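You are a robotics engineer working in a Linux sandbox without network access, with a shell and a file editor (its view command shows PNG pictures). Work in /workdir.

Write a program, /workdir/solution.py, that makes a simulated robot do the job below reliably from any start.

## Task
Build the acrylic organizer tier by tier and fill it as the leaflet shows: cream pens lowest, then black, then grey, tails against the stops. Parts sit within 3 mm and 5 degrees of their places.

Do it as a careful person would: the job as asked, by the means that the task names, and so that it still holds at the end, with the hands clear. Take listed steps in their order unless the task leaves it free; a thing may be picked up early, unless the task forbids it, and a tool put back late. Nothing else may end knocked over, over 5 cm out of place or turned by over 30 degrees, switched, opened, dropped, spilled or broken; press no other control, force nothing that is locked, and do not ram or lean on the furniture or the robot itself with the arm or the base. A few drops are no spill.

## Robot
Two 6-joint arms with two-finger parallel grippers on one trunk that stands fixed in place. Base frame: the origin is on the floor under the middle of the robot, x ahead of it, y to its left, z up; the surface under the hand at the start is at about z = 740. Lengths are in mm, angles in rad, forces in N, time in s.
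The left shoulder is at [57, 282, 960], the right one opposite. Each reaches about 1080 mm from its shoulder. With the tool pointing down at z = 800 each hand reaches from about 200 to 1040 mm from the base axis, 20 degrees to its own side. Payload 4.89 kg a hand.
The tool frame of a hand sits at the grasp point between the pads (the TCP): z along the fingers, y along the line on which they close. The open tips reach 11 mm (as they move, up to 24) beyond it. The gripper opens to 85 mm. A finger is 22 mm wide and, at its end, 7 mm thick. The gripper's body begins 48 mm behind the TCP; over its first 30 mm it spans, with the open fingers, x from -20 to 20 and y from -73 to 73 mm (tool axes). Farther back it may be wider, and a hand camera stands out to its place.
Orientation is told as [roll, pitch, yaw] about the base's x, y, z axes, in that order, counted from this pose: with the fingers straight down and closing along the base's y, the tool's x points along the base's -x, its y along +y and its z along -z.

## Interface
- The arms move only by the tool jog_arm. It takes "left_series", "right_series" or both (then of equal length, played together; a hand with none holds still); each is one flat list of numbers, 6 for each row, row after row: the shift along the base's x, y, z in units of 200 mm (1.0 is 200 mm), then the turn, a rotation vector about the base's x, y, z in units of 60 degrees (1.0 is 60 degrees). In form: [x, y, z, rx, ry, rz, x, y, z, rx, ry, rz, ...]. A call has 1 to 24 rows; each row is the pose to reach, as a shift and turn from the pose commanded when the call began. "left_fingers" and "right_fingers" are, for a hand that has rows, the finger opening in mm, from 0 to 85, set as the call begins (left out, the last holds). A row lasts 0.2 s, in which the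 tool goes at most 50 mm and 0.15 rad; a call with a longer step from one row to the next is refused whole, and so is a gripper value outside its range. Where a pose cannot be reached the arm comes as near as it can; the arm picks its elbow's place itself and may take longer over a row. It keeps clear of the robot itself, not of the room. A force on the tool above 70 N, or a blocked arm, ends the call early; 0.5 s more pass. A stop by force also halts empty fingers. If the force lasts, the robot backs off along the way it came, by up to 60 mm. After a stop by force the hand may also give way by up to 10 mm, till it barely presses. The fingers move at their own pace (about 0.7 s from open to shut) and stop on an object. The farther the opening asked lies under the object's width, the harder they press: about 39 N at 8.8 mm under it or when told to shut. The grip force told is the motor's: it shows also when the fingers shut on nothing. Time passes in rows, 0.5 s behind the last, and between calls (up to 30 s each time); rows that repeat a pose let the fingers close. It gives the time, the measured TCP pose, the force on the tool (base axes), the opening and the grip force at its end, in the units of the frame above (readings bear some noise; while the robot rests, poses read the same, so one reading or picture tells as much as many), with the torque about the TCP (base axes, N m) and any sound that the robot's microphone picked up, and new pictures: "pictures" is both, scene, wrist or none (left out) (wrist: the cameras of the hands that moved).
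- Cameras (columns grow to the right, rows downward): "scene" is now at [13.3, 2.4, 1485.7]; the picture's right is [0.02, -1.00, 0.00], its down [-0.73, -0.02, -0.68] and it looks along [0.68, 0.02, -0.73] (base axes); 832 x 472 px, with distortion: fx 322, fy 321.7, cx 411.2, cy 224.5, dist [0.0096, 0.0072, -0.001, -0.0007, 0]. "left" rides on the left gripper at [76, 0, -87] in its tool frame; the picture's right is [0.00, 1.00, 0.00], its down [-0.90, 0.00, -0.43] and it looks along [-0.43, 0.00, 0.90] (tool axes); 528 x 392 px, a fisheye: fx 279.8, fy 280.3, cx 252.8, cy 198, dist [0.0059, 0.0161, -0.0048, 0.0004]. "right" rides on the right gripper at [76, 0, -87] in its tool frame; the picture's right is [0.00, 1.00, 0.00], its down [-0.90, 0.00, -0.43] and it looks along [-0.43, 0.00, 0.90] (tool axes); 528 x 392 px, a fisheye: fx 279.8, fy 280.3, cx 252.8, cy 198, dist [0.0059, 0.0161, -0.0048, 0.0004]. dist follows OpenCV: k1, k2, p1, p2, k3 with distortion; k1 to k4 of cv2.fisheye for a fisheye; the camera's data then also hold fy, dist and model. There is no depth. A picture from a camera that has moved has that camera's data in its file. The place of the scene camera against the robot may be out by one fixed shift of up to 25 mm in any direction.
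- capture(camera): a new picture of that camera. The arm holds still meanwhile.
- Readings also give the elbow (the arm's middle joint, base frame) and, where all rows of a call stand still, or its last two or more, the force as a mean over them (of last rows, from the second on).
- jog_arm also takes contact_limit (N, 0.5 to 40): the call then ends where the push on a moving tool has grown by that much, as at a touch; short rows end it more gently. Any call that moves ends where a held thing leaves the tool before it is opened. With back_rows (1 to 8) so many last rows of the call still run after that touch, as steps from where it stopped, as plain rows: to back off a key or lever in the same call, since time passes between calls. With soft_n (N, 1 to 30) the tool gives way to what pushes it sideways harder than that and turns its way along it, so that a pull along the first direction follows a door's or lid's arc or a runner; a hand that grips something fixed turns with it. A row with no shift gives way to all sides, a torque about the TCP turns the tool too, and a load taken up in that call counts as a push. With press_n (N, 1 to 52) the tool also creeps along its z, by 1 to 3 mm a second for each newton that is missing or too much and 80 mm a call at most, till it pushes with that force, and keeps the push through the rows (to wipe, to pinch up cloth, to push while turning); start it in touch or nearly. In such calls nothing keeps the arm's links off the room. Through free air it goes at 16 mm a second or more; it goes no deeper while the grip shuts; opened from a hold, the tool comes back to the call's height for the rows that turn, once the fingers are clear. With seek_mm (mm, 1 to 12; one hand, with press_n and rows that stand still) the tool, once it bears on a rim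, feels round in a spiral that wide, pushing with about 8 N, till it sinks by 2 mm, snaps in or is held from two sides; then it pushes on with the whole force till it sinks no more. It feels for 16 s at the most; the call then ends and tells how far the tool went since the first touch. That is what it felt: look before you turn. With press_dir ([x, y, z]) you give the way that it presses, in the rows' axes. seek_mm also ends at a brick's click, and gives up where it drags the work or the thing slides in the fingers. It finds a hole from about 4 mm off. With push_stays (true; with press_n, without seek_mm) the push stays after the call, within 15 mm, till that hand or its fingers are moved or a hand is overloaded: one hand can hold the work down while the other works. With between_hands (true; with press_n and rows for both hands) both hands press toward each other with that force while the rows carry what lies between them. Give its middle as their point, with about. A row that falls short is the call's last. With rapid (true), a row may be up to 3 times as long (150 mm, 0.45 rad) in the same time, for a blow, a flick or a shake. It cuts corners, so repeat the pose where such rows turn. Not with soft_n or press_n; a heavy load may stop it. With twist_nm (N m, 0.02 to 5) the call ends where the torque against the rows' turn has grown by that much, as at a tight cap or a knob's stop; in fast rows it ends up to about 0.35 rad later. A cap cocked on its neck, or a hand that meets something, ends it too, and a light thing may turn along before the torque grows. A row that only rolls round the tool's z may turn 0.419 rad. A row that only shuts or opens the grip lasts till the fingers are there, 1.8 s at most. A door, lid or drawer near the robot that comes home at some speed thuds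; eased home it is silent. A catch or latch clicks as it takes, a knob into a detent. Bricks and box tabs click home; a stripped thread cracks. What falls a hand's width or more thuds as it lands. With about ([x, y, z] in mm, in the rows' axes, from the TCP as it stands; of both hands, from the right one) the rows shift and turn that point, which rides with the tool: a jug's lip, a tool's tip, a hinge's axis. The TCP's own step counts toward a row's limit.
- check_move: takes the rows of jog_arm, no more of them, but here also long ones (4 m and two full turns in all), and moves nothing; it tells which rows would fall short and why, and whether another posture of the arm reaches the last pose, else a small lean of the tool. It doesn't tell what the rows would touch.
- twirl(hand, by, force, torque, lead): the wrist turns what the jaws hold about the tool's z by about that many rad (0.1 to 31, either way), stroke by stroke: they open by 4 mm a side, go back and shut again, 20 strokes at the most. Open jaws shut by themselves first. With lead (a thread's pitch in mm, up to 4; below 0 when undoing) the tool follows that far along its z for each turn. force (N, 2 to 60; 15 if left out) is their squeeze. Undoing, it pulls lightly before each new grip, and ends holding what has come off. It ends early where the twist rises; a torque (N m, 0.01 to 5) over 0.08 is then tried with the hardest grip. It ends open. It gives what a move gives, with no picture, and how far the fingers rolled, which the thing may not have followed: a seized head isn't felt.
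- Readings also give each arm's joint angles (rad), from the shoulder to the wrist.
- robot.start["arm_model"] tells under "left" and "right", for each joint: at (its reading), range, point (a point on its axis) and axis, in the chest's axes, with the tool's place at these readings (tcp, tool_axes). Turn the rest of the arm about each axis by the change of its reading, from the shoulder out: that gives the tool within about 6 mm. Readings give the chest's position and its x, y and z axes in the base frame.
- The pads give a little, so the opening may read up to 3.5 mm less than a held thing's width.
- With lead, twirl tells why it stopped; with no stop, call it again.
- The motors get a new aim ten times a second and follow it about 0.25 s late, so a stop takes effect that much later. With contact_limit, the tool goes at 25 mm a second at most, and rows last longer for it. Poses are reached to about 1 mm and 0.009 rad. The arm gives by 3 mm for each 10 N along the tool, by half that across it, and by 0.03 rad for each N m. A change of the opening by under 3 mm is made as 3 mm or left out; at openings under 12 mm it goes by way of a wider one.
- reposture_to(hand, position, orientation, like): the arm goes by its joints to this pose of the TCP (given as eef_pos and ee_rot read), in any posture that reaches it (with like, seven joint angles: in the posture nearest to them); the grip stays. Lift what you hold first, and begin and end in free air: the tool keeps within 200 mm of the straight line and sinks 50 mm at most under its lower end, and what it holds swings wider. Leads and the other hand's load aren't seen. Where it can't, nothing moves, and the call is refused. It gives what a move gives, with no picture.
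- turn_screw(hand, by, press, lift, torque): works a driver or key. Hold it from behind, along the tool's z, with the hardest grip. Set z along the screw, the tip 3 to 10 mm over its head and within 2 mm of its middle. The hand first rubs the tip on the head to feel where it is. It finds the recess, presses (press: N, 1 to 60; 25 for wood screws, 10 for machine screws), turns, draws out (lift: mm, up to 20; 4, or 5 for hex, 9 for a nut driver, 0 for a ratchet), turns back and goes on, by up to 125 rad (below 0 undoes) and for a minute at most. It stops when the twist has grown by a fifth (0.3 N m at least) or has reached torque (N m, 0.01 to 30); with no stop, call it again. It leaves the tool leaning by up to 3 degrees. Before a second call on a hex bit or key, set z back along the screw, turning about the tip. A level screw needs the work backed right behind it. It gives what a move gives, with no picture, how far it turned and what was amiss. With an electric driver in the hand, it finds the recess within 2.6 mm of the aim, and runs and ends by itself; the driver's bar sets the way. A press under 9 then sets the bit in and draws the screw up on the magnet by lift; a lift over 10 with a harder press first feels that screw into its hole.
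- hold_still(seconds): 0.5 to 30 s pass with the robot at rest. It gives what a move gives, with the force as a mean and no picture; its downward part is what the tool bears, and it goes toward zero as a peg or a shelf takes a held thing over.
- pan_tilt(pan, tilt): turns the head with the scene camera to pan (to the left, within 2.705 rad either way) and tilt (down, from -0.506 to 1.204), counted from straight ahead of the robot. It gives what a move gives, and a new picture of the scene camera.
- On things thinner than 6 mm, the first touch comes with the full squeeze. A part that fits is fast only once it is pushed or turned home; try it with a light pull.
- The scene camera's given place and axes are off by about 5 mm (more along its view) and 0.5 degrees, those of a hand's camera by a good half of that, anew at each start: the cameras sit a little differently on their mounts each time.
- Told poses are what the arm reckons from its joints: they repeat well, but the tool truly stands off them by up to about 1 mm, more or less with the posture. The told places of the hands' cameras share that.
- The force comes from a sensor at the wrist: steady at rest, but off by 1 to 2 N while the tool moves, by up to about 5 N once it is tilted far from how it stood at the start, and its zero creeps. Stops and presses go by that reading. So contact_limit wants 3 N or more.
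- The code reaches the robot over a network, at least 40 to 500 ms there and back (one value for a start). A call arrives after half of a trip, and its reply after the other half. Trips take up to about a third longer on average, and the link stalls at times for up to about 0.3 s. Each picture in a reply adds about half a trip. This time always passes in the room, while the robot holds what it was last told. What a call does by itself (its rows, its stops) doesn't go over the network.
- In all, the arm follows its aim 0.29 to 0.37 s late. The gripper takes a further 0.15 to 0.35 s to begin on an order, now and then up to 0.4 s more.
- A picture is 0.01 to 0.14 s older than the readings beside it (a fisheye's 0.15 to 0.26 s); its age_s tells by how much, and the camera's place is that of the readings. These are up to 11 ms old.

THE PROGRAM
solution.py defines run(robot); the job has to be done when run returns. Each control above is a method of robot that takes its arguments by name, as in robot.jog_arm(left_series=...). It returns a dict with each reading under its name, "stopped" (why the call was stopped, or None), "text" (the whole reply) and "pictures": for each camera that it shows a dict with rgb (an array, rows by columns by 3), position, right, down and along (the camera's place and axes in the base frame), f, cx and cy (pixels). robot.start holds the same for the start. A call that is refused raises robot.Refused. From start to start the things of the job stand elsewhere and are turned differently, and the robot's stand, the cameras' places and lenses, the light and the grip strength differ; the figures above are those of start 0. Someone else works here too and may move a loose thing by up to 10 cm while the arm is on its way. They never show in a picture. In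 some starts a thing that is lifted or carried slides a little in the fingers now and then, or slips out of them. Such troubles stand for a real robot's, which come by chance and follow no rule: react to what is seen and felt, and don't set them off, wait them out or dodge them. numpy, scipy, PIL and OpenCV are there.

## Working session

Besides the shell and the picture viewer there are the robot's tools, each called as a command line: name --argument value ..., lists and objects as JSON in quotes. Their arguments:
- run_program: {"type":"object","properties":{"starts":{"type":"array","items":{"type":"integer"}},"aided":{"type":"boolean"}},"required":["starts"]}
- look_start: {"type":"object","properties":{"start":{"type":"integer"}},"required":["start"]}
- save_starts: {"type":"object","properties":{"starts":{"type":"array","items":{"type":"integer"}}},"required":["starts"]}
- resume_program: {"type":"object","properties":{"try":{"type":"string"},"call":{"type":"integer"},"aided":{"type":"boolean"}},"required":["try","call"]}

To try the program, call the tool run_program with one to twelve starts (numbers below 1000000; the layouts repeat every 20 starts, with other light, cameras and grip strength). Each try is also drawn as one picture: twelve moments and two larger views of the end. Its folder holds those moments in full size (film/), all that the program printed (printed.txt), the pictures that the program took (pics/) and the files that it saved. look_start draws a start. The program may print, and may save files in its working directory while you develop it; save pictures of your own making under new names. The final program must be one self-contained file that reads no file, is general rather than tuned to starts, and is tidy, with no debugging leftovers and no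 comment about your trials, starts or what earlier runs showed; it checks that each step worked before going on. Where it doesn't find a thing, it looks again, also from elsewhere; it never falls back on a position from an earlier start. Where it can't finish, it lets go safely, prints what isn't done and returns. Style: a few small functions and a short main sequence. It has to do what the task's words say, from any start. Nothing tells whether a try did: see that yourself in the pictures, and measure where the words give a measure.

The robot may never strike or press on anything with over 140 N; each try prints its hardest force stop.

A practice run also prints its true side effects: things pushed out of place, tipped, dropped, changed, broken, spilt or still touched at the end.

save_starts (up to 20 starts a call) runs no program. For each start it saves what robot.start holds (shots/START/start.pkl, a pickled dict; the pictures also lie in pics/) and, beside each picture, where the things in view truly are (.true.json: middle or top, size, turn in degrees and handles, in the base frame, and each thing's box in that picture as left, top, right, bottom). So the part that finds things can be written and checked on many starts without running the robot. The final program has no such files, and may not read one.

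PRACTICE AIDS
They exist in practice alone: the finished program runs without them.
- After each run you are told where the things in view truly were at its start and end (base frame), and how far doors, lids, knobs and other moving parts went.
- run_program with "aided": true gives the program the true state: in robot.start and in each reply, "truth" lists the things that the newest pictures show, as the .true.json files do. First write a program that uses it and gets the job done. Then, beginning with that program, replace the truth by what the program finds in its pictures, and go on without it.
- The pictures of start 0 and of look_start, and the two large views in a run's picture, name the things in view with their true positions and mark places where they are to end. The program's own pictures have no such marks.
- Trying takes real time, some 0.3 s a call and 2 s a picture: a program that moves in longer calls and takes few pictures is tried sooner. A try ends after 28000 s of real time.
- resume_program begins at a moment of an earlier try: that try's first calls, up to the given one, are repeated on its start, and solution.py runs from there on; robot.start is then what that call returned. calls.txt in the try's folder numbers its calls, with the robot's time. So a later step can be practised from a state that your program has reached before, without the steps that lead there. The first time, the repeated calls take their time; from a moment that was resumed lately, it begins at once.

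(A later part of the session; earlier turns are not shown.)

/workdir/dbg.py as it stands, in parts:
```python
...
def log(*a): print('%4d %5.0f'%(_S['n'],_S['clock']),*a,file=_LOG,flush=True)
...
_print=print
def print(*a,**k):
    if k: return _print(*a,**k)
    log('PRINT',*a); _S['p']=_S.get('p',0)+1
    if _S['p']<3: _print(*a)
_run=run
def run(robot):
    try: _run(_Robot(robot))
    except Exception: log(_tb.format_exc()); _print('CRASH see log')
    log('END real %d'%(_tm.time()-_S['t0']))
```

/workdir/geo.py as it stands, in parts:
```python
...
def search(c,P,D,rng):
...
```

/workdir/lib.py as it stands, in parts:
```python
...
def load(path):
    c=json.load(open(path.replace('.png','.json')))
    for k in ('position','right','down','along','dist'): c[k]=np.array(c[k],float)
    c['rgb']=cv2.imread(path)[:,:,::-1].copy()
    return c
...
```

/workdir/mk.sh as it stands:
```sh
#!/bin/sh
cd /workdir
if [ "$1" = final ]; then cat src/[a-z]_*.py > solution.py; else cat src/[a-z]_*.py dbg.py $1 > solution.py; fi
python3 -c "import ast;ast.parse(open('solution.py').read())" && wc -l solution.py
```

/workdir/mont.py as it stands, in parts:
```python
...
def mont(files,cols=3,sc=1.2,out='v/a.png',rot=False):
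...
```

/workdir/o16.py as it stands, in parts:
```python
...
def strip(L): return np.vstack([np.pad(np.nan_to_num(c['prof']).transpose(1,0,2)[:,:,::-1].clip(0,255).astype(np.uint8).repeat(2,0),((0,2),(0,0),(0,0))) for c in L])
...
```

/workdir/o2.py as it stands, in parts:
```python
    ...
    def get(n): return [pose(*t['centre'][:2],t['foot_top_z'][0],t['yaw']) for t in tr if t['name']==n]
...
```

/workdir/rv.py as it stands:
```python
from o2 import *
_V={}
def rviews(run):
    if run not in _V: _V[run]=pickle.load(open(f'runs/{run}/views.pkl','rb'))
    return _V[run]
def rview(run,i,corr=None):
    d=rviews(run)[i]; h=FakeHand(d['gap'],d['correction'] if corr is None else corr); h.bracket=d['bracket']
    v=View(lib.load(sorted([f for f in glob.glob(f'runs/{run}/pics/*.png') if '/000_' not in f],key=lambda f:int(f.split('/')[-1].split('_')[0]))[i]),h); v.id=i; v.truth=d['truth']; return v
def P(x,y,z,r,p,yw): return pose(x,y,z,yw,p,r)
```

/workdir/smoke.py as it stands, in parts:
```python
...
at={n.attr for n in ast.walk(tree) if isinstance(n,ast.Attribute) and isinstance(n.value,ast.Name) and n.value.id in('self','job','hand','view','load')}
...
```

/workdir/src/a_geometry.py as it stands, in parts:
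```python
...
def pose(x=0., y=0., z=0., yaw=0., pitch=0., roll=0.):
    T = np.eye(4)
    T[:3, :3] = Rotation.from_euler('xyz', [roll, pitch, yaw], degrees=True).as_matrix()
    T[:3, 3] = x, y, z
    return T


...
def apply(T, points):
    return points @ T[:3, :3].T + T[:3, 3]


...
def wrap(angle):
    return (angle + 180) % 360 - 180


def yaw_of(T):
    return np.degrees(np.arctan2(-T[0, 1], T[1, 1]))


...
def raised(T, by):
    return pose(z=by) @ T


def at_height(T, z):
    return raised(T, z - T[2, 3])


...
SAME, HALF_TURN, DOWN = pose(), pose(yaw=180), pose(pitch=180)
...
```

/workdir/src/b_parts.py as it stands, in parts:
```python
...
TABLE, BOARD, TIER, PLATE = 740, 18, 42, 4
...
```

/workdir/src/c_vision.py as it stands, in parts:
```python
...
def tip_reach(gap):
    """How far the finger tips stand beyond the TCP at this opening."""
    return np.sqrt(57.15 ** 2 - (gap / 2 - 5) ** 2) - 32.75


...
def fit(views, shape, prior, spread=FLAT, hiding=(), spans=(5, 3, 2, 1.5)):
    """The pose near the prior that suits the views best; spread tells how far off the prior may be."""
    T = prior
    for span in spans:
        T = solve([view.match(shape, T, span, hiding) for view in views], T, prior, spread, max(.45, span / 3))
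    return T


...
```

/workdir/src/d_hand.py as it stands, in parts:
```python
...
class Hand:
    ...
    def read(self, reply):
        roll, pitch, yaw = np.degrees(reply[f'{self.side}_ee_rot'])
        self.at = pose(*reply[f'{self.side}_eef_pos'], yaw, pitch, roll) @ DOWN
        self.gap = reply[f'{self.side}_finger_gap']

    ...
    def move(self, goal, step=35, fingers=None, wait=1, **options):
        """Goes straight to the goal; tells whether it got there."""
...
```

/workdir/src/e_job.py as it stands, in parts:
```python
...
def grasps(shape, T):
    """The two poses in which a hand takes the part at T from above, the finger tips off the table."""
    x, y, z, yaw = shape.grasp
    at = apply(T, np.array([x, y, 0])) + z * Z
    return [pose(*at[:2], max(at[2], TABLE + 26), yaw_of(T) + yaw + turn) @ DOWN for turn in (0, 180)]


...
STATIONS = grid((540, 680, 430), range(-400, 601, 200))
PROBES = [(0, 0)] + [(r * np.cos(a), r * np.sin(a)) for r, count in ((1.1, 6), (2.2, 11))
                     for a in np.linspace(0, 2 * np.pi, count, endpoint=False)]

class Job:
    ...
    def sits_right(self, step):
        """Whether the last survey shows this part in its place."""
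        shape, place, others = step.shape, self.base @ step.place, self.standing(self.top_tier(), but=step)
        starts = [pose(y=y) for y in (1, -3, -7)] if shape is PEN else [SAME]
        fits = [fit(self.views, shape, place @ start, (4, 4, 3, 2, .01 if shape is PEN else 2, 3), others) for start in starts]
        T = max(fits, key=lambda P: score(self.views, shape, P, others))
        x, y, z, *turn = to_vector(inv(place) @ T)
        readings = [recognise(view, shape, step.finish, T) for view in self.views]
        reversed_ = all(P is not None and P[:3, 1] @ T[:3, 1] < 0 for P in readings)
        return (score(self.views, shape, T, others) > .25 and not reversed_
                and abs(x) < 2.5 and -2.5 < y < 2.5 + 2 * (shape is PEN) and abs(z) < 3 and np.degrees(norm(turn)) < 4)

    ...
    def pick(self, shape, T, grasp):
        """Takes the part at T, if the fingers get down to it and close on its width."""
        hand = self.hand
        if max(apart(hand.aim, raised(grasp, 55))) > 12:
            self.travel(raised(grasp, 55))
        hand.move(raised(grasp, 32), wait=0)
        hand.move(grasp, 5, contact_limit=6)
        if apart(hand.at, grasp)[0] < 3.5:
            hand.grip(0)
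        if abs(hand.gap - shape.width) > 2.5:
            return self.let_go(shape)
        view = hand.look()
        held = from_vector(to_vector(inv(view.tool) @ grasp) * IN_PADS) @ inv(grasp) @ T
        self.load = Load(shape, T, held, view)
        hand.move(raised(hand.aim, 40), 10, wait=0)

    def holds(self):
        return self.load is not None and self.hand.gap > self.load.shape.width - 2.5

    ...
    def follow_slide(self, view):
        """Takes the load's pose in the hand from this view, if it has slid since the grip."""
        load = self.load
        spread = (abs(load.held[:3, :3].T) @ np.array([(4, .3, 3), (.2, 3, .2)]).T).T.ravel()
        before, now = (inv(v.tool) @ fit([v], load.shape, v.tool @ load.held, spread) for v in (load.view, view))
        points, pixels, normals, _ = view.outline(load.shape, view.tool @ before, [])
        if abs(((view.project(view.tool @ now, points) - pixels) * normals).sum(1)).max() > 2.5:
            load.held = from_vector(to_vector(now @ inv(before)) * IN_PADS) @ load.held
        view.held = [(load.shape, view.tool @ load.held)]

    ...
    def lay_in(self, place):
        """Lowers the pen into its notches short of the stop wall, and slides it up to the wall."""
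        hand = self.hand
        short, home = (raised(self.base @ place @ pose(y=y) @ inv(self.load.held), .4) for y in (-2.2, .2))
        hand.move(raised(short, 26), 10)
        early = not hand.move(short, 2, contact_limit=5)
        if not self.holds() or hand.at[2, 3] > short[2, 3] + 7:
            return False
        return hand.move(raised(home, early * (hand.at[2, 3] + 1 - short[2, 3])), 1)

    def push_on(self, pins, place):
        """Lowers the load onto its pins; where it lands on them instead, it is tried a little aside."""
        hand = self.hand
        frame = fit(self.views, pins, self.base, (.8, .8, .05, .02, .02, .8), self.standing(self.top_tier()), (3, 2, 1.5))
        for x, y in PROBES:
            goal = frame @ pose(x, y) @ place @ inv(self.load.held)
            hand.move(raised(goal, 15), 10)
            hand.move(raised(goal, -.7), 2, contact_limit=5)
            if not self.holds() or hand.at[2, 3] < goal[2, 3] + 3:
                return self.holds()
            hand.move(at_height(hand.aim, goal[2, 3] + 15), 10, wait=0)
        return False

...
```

```bash
cd /workdir && ls runs runs/011_start200 runs/011_start200/film && cat runs/011_start526/log.txt | cut -c1-230 | tail -120
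```

```text
runs:
002_start4
003_start4
004_start4
005_start4
006_start0
006_start1
006_start2
006_start3
006_start5
006_start7
007_start0
008_start104
009_start200
009_start311
009_start418
009_start526
010_start200
010_start311
010_start418
010_start526
011_start200
011_start311
011_start418
011_start526

runs/011_start200:
calls.txt
film
film.png
log.txt
pics
printed.txt
solution.py
views.pkl

runs/011_start200/film:
00_0s.png
01_58s.png
02_127s.png
03_164s.png
04_210s.png
05_298s.png
06_372s.png
07_515s.png
08_638s.png
09_791s.png
10_1087s.png
11_1164s.png
 289   599   hover 406 0.64
 292   606   seat -0.5 0.3 0.9 -0.1 -0.0 -0.0 12.0 stops 0
 297   614       TRUTH technical pen [548.0, 175.0, 818.0] 90.0 82
 299   616   survey r v [84, 85] 567.0 162.4 740.2 0.0 -0.0 -89.4 [0.69, 0.69]
 299   616   sits 8 pen 0.5 0.5 -0.4 0.0 0.0 -0.0 [0.79, 0.82]
 299   616 STEP 9 black pen real 384
 301   620   loose v 86 r  [(497, -176, 755, 0.73), (654, -175, 755, 0.63)]
 306   631   tri v [87, 88] 496.9 -176.2 755.7 0.2 -0.1 90.9 [0.78, 0.75]
 311   639   pick r 12.0 -7.4 0.0 17.8 180.0 0.1 90.0
 316   649       TRUTH technical pen [546.0, 149.0, 847.0] 90.0 82
 316   649   inhand v 89 90 -0.2 -0.4 1.3 0.0 -1.4 -0.1 0.62 | -0.4 -0.2 0.4 0.0 -0.5 -0.1 0.66 | px 1.0 true [([-0.2, 0.6, -0.1], 82)] 
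 316   649   hover 609 0.73
 319   657   seat -0.5 0.9 0.3 0.1 0.1 0.1 12.0 stops 0
 324   664       TRUTH technical pen [546.0, 149.0, 819.0] 89.0 82
 326   666   survey r v [91, 92] 567.2 162.0 740.2 0.0 -0.0 -89.4 [0.66, 0.67]
 326   666   sits 9 pen 0.7 -1.7 -0.4 0.0 -0.0 -0.0 [0.77, 0.79]
 326   666 STEP 10 black pen real 409
 329   674   loose v 93 r  [(654, -175, 755, 0.6)]
 334   687   tri v [94, 95] 653.3 -175.2 755.8 -1.0 -0.0 -89.7 [0.76, 0.73]
 339   695   pick r 12.0 7.9 0.0 17.8 179.2 0.0 -90.0
 343   701       TRUTH technical pen [548.0, 123.0, 847.0] 90.0 83
 343   701   inhand v 96 97 0.8 -0.1 0.7 0.0 -1.9 -0.1 0.73 | 0.6 -0.2 0.2 0.0 -1.4 -0.0 0.82 | px 0.3 true [([-0.1, 0.6, 0.3], 83)] 
 343   701   hover 361 0.45
 346   709   seat -0.4 0.7 0.5 0.2 0.1 -0.3 12.0 stops 0
 351   715       TRUTH technical pen [549.0, 123.0, 818.0] 90.0 82
 353   717   survey r v [98, 99] 567.3 162.1 740.2 0.0 -0.0 -89.5 [0.58, 0.61]
 353   717   !!!SITS NOT 9 pen -0.4 -2.8 0.0 0.4 0.0 -0.0 [0.86, 0.81]
 353   717   sits 10 pen 0.6 0.3 0.0 0.0 0.0 -0.0 [0.84, 0.79]
 353   717 STEP 9 black pen real 435
 357   728   loose v 100 l astray []
 359   739   loose v 101 l astray [(544, 149, 818, 0.79)]
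 364   755   survey r v [102, 103] 567.2 161.8 740.2 0.0 -0.0 -89.5 [0.54, 0.58]
 368   762   tri v [104, 105] 544.2 149.3 819.0 -7.8 -0.4 -89.4 [0.75, 0.78]
 373   771   pick r 12.0 7.4 -0.0 17.0 172.2 0.4 -90.1
 376   773   inhand v 106 107 -0.6 -0.2 0.7 0.0 -0.3 0.0 0.76 | -0.3 -0.3 0.7 0.0 -0.4 -0.0 0.65 | px 0.9 true [([-0.2, 2.2, -0.0], 82)] 
 376   773   hover 398 0.43
 379   781   seat -0.5 0.4 0.4 0.0 0.0 -0.3 12.0 stops 0
 386   790   survey r v [108, 109] 567.1 161.4 740.2 0.0 -0.0 -89.5 [0.59, 0.62]
 386   790   sits 9 pen -0.1 0.1 0.4 0.0 0.0 -0.0 [0.77, 0.83]
 386   790 STEP 11 acrylic riser real 479
 390   799   loose v 110 l  [(526, 367, 743, 0.75), (662, 366, 743, 0.73)]
 394   807   survey l v [111, 112] 567.9 162.8 740.2 0.0 -0.0 -89.7 [0.56, 0.59]
 399   818   tri v [113, 114] 526.9 367.9 744.0 0.2 -0.0 89.7 [0.73, 0.87]
 404   826   pick l 12.0 -0.5 0.0 43.9 180.0 0.0 90.0
 408   832       TRUTH acrylic riser [567.0, 233.0, 850.0] -90.0 0
 408   832   inhand v 115 116 0.3 1.0 -0.0 0.3 -0.5 0.1 0.81 | 0.4 0.9 2.7 0.3 -0.1 0.2 0.8 | px 4.5 true [([0.0, 0.6, 21.7], 0)] !!!SLID 0.0 -0.0 2.7 -0.0 0.3 0.0
 408   832   hover 478 0.42
 410   836   seat -0.5 1.2 0.0 0.1 -0.2 -0.1 12.0 stops 0
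 415   843       TRUTH acrylic riser [567.0, 232.0, 825.0] -90.0 0
 417   845   survey l v [117, 118] 568.0 162.7 740.2 0.0 -0.0 -89.7 [0.54, 0.57]
 417   845   sits 11 riser -0.4 -0.9 -0.4 -0.0 -0.0 -0.3 [0.74, 0.65]
 417   845 STEP 12 acrylic riser real 506
 419   849   loose v 119 l  [(662, 366, 744, 0.7)]
 424   862   tri v [120, 121] 662.6 367.7 744.2 0.2 0.2 89.8 [0.77, 0.87]
 429   871   pick l 12.0 0.3 0.0 44.3 180.0 -0.2 90.0
 433   877       TRUTH acrylic riser [569.0, 92.0, 848.0] -90.0 0
 433   877   inhand v 122 123 -0.4 0.9 0.4 0.3 -0.6 0.1 0.83 | 0.9 0.5 0.5 0.1 -0.5 0.1 0.58 | px 3.4 true [([-0.6, -0.4, 20.0], 0)] !!!SLID 1.3 -0.0 0.1 0.0 0.2 -0.0
 433   877   hover 422 0.37
 435   881    STOP touch [569.0, 92.0, 849.8] 12.0 [0.5, 0.0, 1.0]
 438   886    STOP touch [569.1, 92.2, 856.0] 12.0 [-0.1, -0.3, -1.0]
 487   956   !!!SEAT FAILED -1.7 2.3 14.8 0.0 -0.0 -0.5 12.0 stops 18
 493   968   set_down 662.6 367.7 744.2 0.2 0.2 89.8
 498   974   survey l v [124, 125] 567.7 162.5 740.2 0.0 -0.0 -89.9 [0.55, 0.57]
 498   974   sits 11 riser -0.4 -0.9 -0.3 0.0 0.1 -0.3 [0.73, 0.67]
 498   974 STEP 12 acrylic riser real 569
 500   977   loose v 126 l  [(663, 368, 744, 0.74)]
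 505   990   tri v [127, 128] 664.0 368.8 744.2 0.1 0.1 89.6 [0.81, 0.87]
 510   999   pick l 12.0 0.1 0.0 44.1 -180.0 -0.1 90.0
 514  1005       TRUTH acrylic riser [568.0, 92.0, 853.0] -90.0 1
 514  1005   inhand v 129 130 -0.3 1.0 0.4 0.3 -0.7 0.2 0.83 | -0.2 0.8 0.3 0.2 -0.4 0.2 0.78 | px 0.5 true [([-0.2, -0.2, 24.8], 1)] 
 514  1005   hover 420 0.35
 516  1010   seat -0.3 0.6 0.1 0.1 0.4 -0.2 12.0 stops 0
 521  1017       TRUTH acrylic riser [568.0, 92.0, 825.0] -90.0 0
 523  1019   survey l v [131, 132] 567.4 162.9 740.2 0.0 -0.0 -90.0 [0.53, 0.55]
 523  1019   sits 12 riser 0.2 -0.4 -0.5 -0.0 -0.5 -0.3 [0.72, 0.8]
 523  1019 STEP 13 acrylic pen rest real 594
 525  1022   loose v 133 l  [(526, 475, 743, 0.54)]
 530  1033   tri v [134, 135] 526.9 475.8 744.1 -0.2 0.3 -90.2 [0.66, 0.66]
 535  1042   pick l 74.8 -0.2 8.6 22.2 179.8 -0.4 -180.0
 537  1046    STOP !!!stopped in row 8 (left hand): the held thing left the tool; the commanded pose is now the measured one [550.7, 231.8, 895.2] 26.4 [-0.2, 0.2, -0.2]
 537  1046   !!!SEAT FAILED -68.5 -7.9 34.8 0.0 0.1 -0.1 26.4 stops 1
 539  1048       TRUTH acrylic riser [567.0, 223.0, 826.0] -90.0 17
 539  1048       TRUTH acrylic pen rest [585.0, 282.0, 808.0] -86.0 43
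 539  1048       TRUTH technical pen [549.0, 147.0, 819.0] 90.0 82
 541  1050   survey l v [137, 138] 568.1 160.5 740.2 0.0 -0.0 -90.0 [0.47, 0.52]
 541  1050   sits 12 riser -1.0 -0.6 -0.0 -0.1 -0.3 0.0 [0.8, 0.81]
 541  1050 STEP 13 acrylic pen rest real 611
 543  1054   loose v 139 l astray []
 545  1059   loose v 140 l astray []
 547  1066   loose v 141 l astray [(470, -115, 744, 0.3)]
 552  1080   survey r v [142, 143] 566.9 160.1 740.3 0.0 -0.0 -89.7 [0.6, 0.56]
 554  1085   !!!REJECT 470.6 -115.3 744.0 -0.0 0.0 90.3
 558  1096   loose v 145 l astray []
 560  1104   loose v 146 l astray []
 562  1111   loose v 147 l astray []
 564  1120   loose v 148 l astray []
 566  1129   loose v 149 l astray []
 568  1136   loose v 150 l astray []
 570  1144   loose v 151 l astray []
 572  1155   loose v 152 l astray []
 574  1162   loose v 153 l astray []
 576  1170   loose v 154 l astray []
 579  1181   loose v 155 r astray []
 581  1189   loose v 156 r astray [(472, -120, 744, 0.33)]
 585  1200   survey r v [157, 158] 566.8 160.0 740.3 0.0 -0.0 -89.7 [0.59, 0.57]
 587  1204   !!!REJECT 473.0 -120.3 744.0 -0.0 -0.0 90.5
 589  1209   loose v 160 r astray []
 591  1216   loose v 161 r astray []
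 593  1223   loose v 162 r astray [(470, -112, 744, 0.3)]
 595  1232   !!!REJECT 471.0 -113.0 744.0 -0.0 0.0 90.6
 597  1237   loose v 164 r astray []
 597  1237 PRINT Stopped: no loose acrylic pen rest was found.
 598  1244 PRINT Not done: acrylic pen rest at [ 0.  0. 98.] on the base.
 598  1244 PRINT Not done: grey pen at [-39. -20. 120.] on the base.
 598  1244 PRINT Not done: grey pen at [-13. -20. 120.] on the base.
 598  1244 PRINT Not done: grey pen at [ 13. -20. 120.] on the base.
 598  1244 PRINT Not done: grey pen at [ 39. -20. 120.] on the base.
 598  1244 PRINT Not done: wood rail at [-70.   0. 102.] on the base.
 598  1244 PRINT Not done: wood rail at [ 70.   0. 102.] on the base.
 598  1244 END real 756
```

View /workdir/runs/011_start200/film.png

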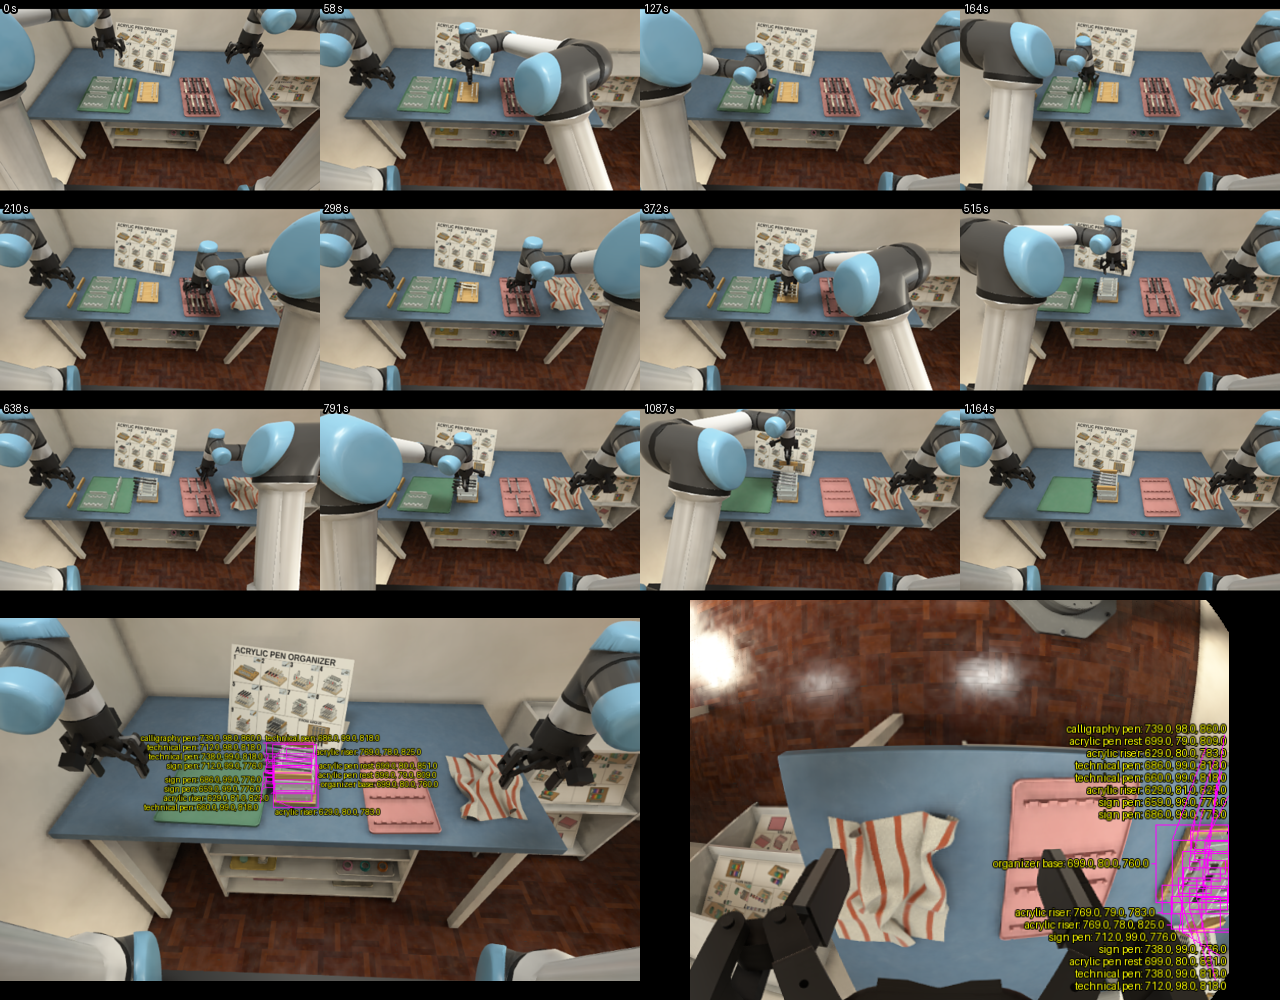

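View /workdir/runs/011_start526/film.png

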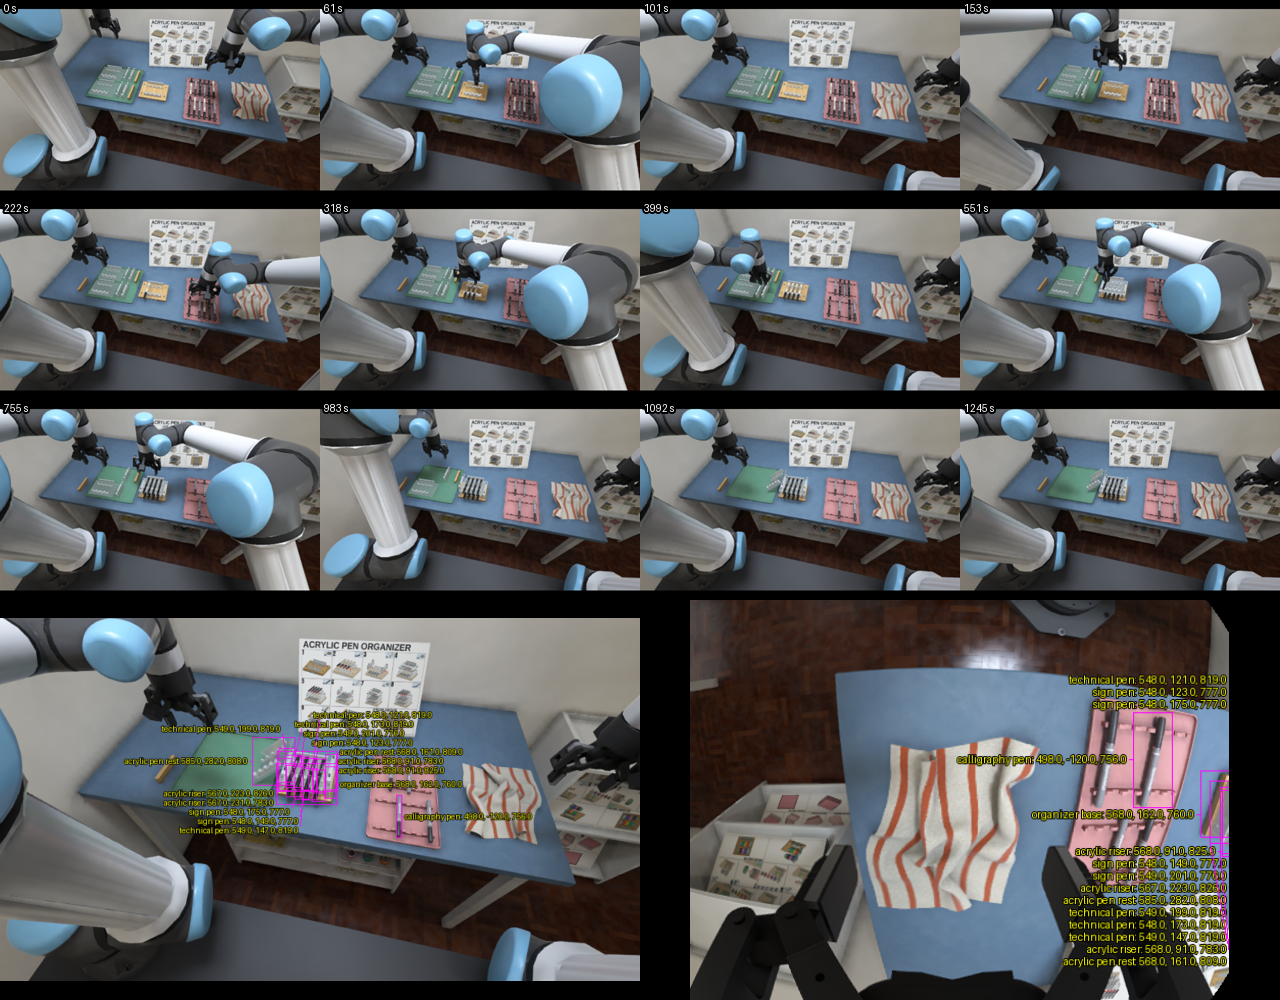

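```bash
cd /workdir && for r in 200 311 418 526; do echo $r; grep -E "sits .* pen -?[0-9]|SITS NOT" runs/011_start$r/log.txt | awk '{printf "%s ", $7}'; echo; done; grep -h "SLID" runs/011_start{311,418}/log.txt | cut -c1-220; tail -5 runs/011_start200/printed.txt | cut -c1-1500; cat mont.py; cat o2.py | head -30
```

```text
200
0.7 1.0 0.5 0.7 -0.1 0.2 0.7 0.9 0.6 0.5 0.5 0.6 
311
1.2 1.1 1.3 -0.8 -0.4 0.0 0.4 0.8 0.6 -0.3 0.5 -0.2 0.0 
418
0.4 -0.4 -0.0 0.2 0.7 0.1 0.2 -0.1 0.0 1.0 0.4 -0.4 0.1 
526
0.1 -0.1 0.9 0.1 0.4 0.5 -1.7 -0.4 0.3 0.1 
 262   479   inhand v 75 76 -0.3 0.2 -1.1 -0.0 1.2 0.0 0.65 | 0.3 -0.1 -1.7 0.0 2.3 0.0 0.53 | px 2.5 true [([-0.2, -1.0, 2.4], 83)] !!!SLID 0.7 -0.0 -0.6 -0.0 1.0 -0.0
 439   756   inhand v 125 126 0.4 -0.2 -2.4 -0.0 -0.3 -0.1 0.66 | 1.4 -0.2 -1.0 0.0 -1.4 0.0 0.78 | px 3.3 true [([0.2, -0.5, 0.8], 79)] !!!SLID 1.0 0.0 1.4 0.0 -1.1 -0.0
 563  1023   inhand v 158 159 -0.1 0.5 1.8 0.1 -0.4 0.1 0.83 | 0.8 0.2 -1.4 0.0 2.0 -0.0 0.74 | px 2.7 true [] !!!SLID 0.8 -0.0 -3.2 0.0 2.4 0.0
 671  1189   inhand v 172 173 -0.1 0.3 3.1 0.0 0.1 0.0 0.89 | 1.4 -0.1 -2.2 -0.0 0.7 0.0 0.78 | px 4.8 true [] !!!SLID 1.4 0.0 -5.3 0.0 0.6 0.0
 758  1334   inhand v 179 180 -0.5 0.3 3.2 0.1 0.2 0.0 0.89 | 0.4 0.1 -0.9 0.0 -0.1 -0.0 0.71 | px 4.9 true [] !!!SLID 1.0 0.0 -4.1 -0.0 -0.3 0.0
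import sys,cv2,numpy as np
def mont(files,cols=3,sc=1.2,out='v/a.png',rot=False):
    ims=[]
    for f in files:
        im=cv2.imread(f) if isinstance(f,str) else f
        if rot: im=im[::-1,::-1].copy()
        im=cv2.resize(im,None,fx=sc,fy=sc,interpolation=cv2.INTER_CUBIC)
        if isinstance(f,str): cv2.putText(im,f.split('/')[-1][:-4],(3,14),0,0.5,(0,255,255),1)
        ims.append(im)
    H=max(i.shape[0] for i in ims); W=max(i.shape[1] for i in ims)
    ims=[np.pad(i,((0,H-i.shape[0]),(0,W-i.shape[1]),(0,0))) for i in ims]
    while len(ims)%cols: ims.append(ims[0]*0)
    cv2.imwrite(out,np.vstack([np.hstack(ims[i:i+cols]) for i in range(0,len(ims),cols)]))
if __name__=='__main__':
    mont(sys.argv[5:],int(sys.argv[2]),float(sys.argv[3]),sys.argv[1],int(sys.argv[4]))
from off import *
def truth(s):
    t=json.load(open(f'shots/{s}/pics/000_scene.true.json')); return t if isinstance(t,list) else t.get('things',t)
LAY={(0,0):('black',0),(0,1):('cream',0),(0,2):('grey',0),(0,3):('cream',0),(0,4):('black',1),(0,5):('grey',0),(1,0):('cream',1),(1,1):('grey',0),(1,2):('black',0),(1,3):('grey',1),(1,4):('black',0),(1,5):('cream',0)}
def things(s):
    tr=truth(s)
    def get(n): return [pose(*t['centre'][:2],t['foot_top_z'][0],t['yaw']) for t in tr if t['name']==n]
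    c=get('calligraphy pen')[0]@pose(z=6,yaw=180)
    out=[(PEN,c@pose((col-2)*28,row*156,0,180*f),k) for (row,col),(k,f) in LAY.items()]
    out+=[(BASE,get('organizer base')[0],'')]+[(RISER,T,'') for T in get('acrylic riser')]+[(REST,T,'') for T in get('acrylic pen rest')]+[(RAIL,T@pose(180),'') for T in get('acrylic pen rest')]
    return out
if __name__=='__main__':
  data=[]
  for s in range(20):
    v=mkview(f'shots/{s}/pics/000_right.png'); c=[fit([v],PEN,T,spans=(3,2,1.5)) for T in rectangles(v,PEN,756,50)]
    for sh,P,k in things(s):
        if sh is not PEN: continue
        if not v.shows(v.project(P,grid([0],[-69,0,69],[0]))).all(): continue
        m=[T for T in c if norm(T[:2,3]-P[:2,3])<14 and abs(wrap(2*(yaw_of(T)-yaw_of(P))))<10 and np.ptp(np.nanmedian(v.colours(T,grid([0],np.arange(-60,60,3),[0])),0)[:2])<25]
        if not m: print('miss',s,k,fmt(P)); continue
        T=max(m,key=lambda T:v.score(PEN,T))
        if abs(wrap(yaw_of(T)-yaw_of(P)))>90: T=T@HALF_TURN
        data.append((s,k,v.score(PEN,T),v.colours(T,grid(np.arange(-12,12.1,.5),np.arange(-75,75.1,.5),[0]).reshape(49,301,3))))
  pickle.dump(data,open('pens.pkl','wb'))
  cols=[]
  for k in ('cream','black','grey'):
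    d=[x for x in data if x[1]==k]; print(k,len(d),np.round(np.percentile([x[2] for x in d],[0,10,50]),2))
    cap=np.array([np.nanmedian(x[3][20:29,20:90].reshape(-1,3),0) for x in d]); bar=np.array([np.nanmedian(x[3][20:29,130:280].reshape(-1,3),0) for x in d])
    for n,a in (('cap',cap.mean(1)),('bar',bar.mean(1)),('ratio',bar.mean(1)/cap.mean(1)),('r/g',bar[:,0]/bar[:,1]),('b/g',bar[:,2]/bar[:,1]),('cap r/g',cap[:,0]/cap[:,1]),('cap b/g',cap[:,2]/cap[:,1])): print('  ',n,np.round(np.percentile(a,[0,5,50,95,100]),2))
    cols.append(np.vstack([np.nan_to_num(x[3])[:,:,::-1].clip(0,255).astype(np.uint8) for x in d[::3][:18]]))
```

```bash
cd /workdir && cat > p1.py <<'E'
from rv import *
ims=[]
for run,ids in (('011_start418',(172,173)),('011_start526',(122,123)),('011_start311',(75,76))):
    for i in ids:
        v=rview(run,i); ims.append(v.picture['rgb'][60:330,130:380,::-1].copy())
mont([ims[k] for k in (0,2,4,1,3,5)],3,1.7)
E
python3 p1.py
```

```text
(no output)
```

View /workdir/v/a.png

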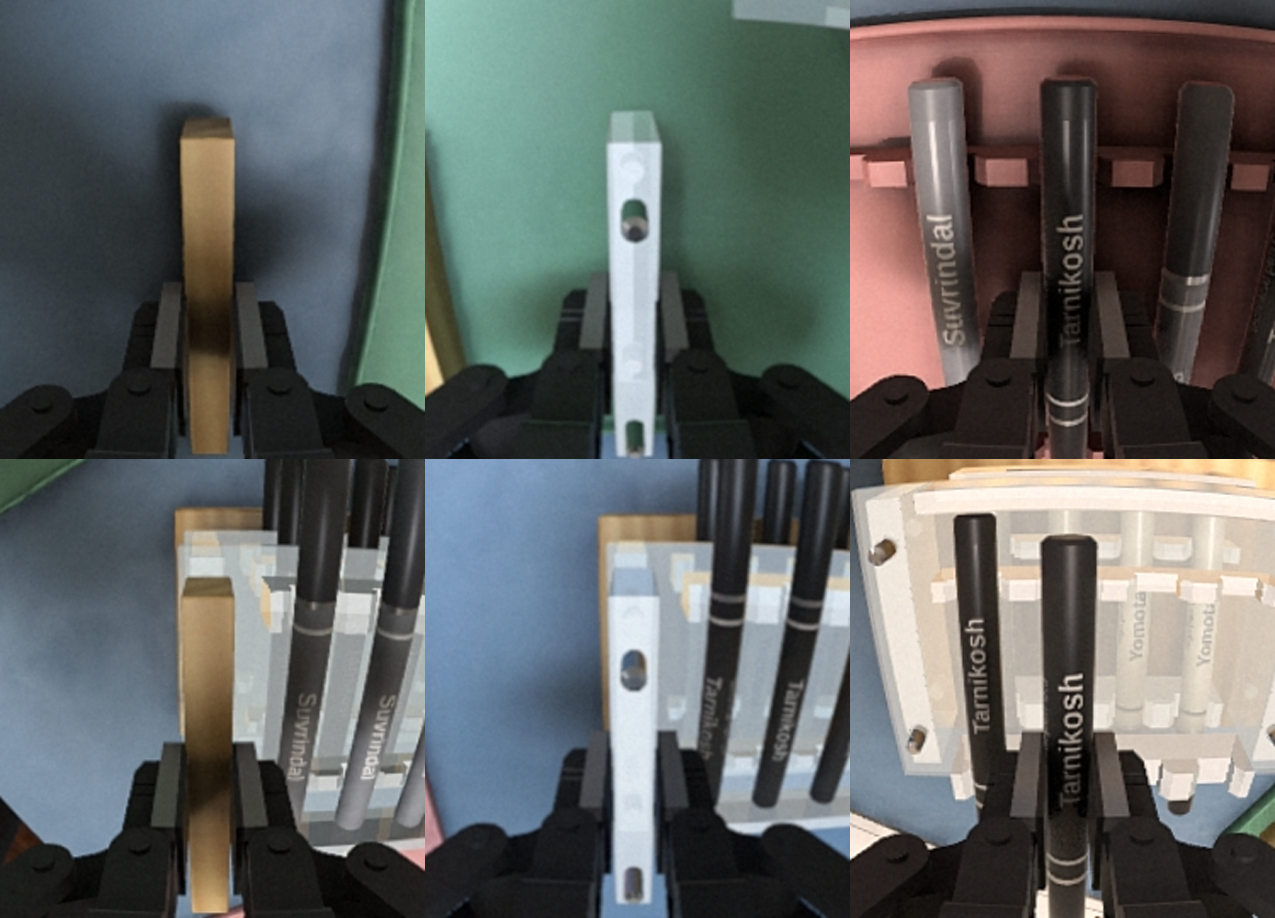

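```bash
cd /workdir && python3 - <<'E'
import re
p='src/e_job.py'; s=open(p).read()
s=s.replace("""    at = apply(T, np.array([x, y, 0])) + z * Z
    return [pose(*at[:2], max(at[2], TABLE + 26), yaw_of(T) + yaw + turn) @ DOWN for turn in (0, 180)]""",
"""    at = apply(T, np.array([x, y, 0])) + z * Z
    at[2] = max(at[2], TABLE + 1.5 + tip_reach(shape.width))
    return [pose(*at, yaw_of(T) + yaw + turn) @ DOWN for turn in (0, 180)]""")
s=s.replace("""PROBES = [(0, 0)] + [(r * np.cos(a), r * np.sin(a)) for r, count in ((1.1, 6), (2.2, 11))
                     for a in""","""PROBES = [(r * np.cos(a), r * np.sin(a)) for r, count in ((0, 1), (1.1, 6), (0, 1), (2.2, 11), (0, 1))
          for a in""")
s=s.replace("""        hand = self.hand
        frame = fit(self.views, pins""","""        hand, highest = self.hand, 0
        frame = fit(self.views, pins""")
s=s.replace("""            hand.move(raised(goal, 15), 10)
            hand.move(raised(goal, -.7), 2, contact_limit=5)
            if not self.holds() or hand.at[2, 3] < goal[2, 3] + 3:
                return self.holds()
            hand.move(at_height(hand.aim, goal[2, 3] + 15), 10, wait=0)
""","""            hand.move(at_height(goal, hand.aim[2, 3]), 10)
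            hand.move(raised(goal, -.7), 2, contact_limit=5)
            short = hand.at[2, 3] - goal[2, 3]
            highest = max(highest, short)
            if not self.holds() or short < max(4, highest - 4.5):
                return self.holds()
            hand.move(raised(hand.aim, 12), 10, wait=0)
""")
s=s.replace("max() > 2.5:\n            load.held","max() > 25:\n            load.held")
s=s.replace("abs(z) < 3 and","abs(z) < 4.5 and")
s=s.replace("for y in (-2.2, .2))","for y in (-2, .8))")
open(p,'w').write(s)
p='dbg.py'; s=open(p).read()
s=s.replace("""    except Exception: log(_tb.format_exc()); _print('CRASH see log')
""","""    except Exception: log(_tb.format_exc()); _print('CRASH see log')
    try: _final(robot)
    except Exception: log('DBGERR',_tb.format_exc()[-300:])
""")
s=s.replace("_run=run\n","""def _final(robot):
    tr=robot.capture(camera='scene').get('truth')
    if not tr: return
    b=[t for t in tr if t['name']=='organizer base'][0]; B=pose(*b['centre'][:2],740,b['yaw']); o=[]
    for t in tr:
        q=apply(inv(B),np.array(t['centre'],float)); o.append((round(q[2]),t['name'].split()[-1 if 'acr' in t['name'] else 0][:4],round(q[0],1),round(q[1],1),round(wrap(t['yaw']-b['yaw'])),t['tilt']))
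    log('FINAL',' '.join('%s(%.1f,%.1f,%d;%d,%d)'%(n,x,y,z,a,t) for z,n,x,y,a,t in sorted(o)))
_run=run
""")
open(p,'w').write(s)
E
cat > summ.py <<'E'
import sys,glob,re
NOM={'pen':0,'riser':24.5,'pen rest':12,'rail':0}
for d in sorted(glob.glob('runs/%s_*'%sys.argv[1])):
    try: L=open(d+'/log.txt').read().split('\n')
    except Exception as e: print(d,'no log'); continue
    steps=[l for l in L if ' STEP ' in l]; print('==',d[5:],'installs',len(steps),[l[5:] for l in L if 'END real' in l]); cur=''; n=0
    for l in L:
        m=re.search(r'STEP (\d+) \w+ (.*) real',l)
        if m: cur,name=m.group(1),m.group(2)
        out=None
        if 'inhand' in l and cur:
            m=re.search(r'px (\S+) true \[\(\[(.*?)\], (\d+)\)',l)
            if m:
                x,y,z=map(float,m.group(2).split(',')); t=int(m.group(3))
                if abs(z-NOM[name])>2.1 or abs(y)>2.3 or (2.5<t<79) or 86<t and name=='pen' and 0: out='slide %s px %s true %s tilt %d'%(name,m.group(1),(x,y,round(z-NOM[name],1)),t)
        elif '!!!' in l or 'TRUTH' in l and cur=='' or 'DBGERR' in l or 'Error' in l or 'PRINT St' in l or 'NOTE' in l: out=' '.join(l[10:].split())[:int(sys.argv[2]) if len(sys.argv)>2 else 110]
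        elif ' seat ' in l and not l.endswith(('stops 0','stops 1')): out=l[10:].strip()
        if out and 'TRUTH' not in out:
            n+=1
            if n<14: print('  ',l[:4],'s'+cur,out)
    nd=sum('Not done' in l for l in L)
    if nd: print('   NOT DONE',nd)
    for l in L:
        if 'FINAL' in l:
            bad=[]
            for n,x,y,z,a,t in re.findall(r'(\w+)\((\S+?),(\S+?),(\S+?);(\S+?),(\S+?)\)',l):
                x,y,z,a,t=map(float,(x,y,z,a,t))
                if n in('sign','tech','call'): e=(min(abs(x-k) for k in(-39,-13,13,39)),abs(y+19.6),abs(z-{'sign':36,'tech':78,'call':120}[n]),abs(t-82))
                elif n=='rise': e=(abs(abs(x)-70),abs(y),min(abs(z-43),abs(z-85)),t)
                elif n=='rest': e=(abs(x),abs(y),min(abs(z-69),abs(z-111)),t)
                else: continue
                if max(e)>2.1: bad.append((n,x,y,z,a,t))
            print('   final off:',bad[:6])
E
python3 smoke.py && ./mk.sh
```

```text
base [566.77, 161.95, 747.35, 0.31, -0.45, -89.42]
rail [(664, 296, 0.72), (525, 296, 0.61)] 3.1
riser [(665, 333, 0.74), (526, 369, 0.72), (665, 369, 0.7), (526, 333, 0.63)] 3.2
pen rest [(526, 478, 0.55), (664, 478, 0.54)] 1.6
pen [] 4.1
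undefined set() unused {'run', '__init__'}
attrs? set()
1022 solution.py
```

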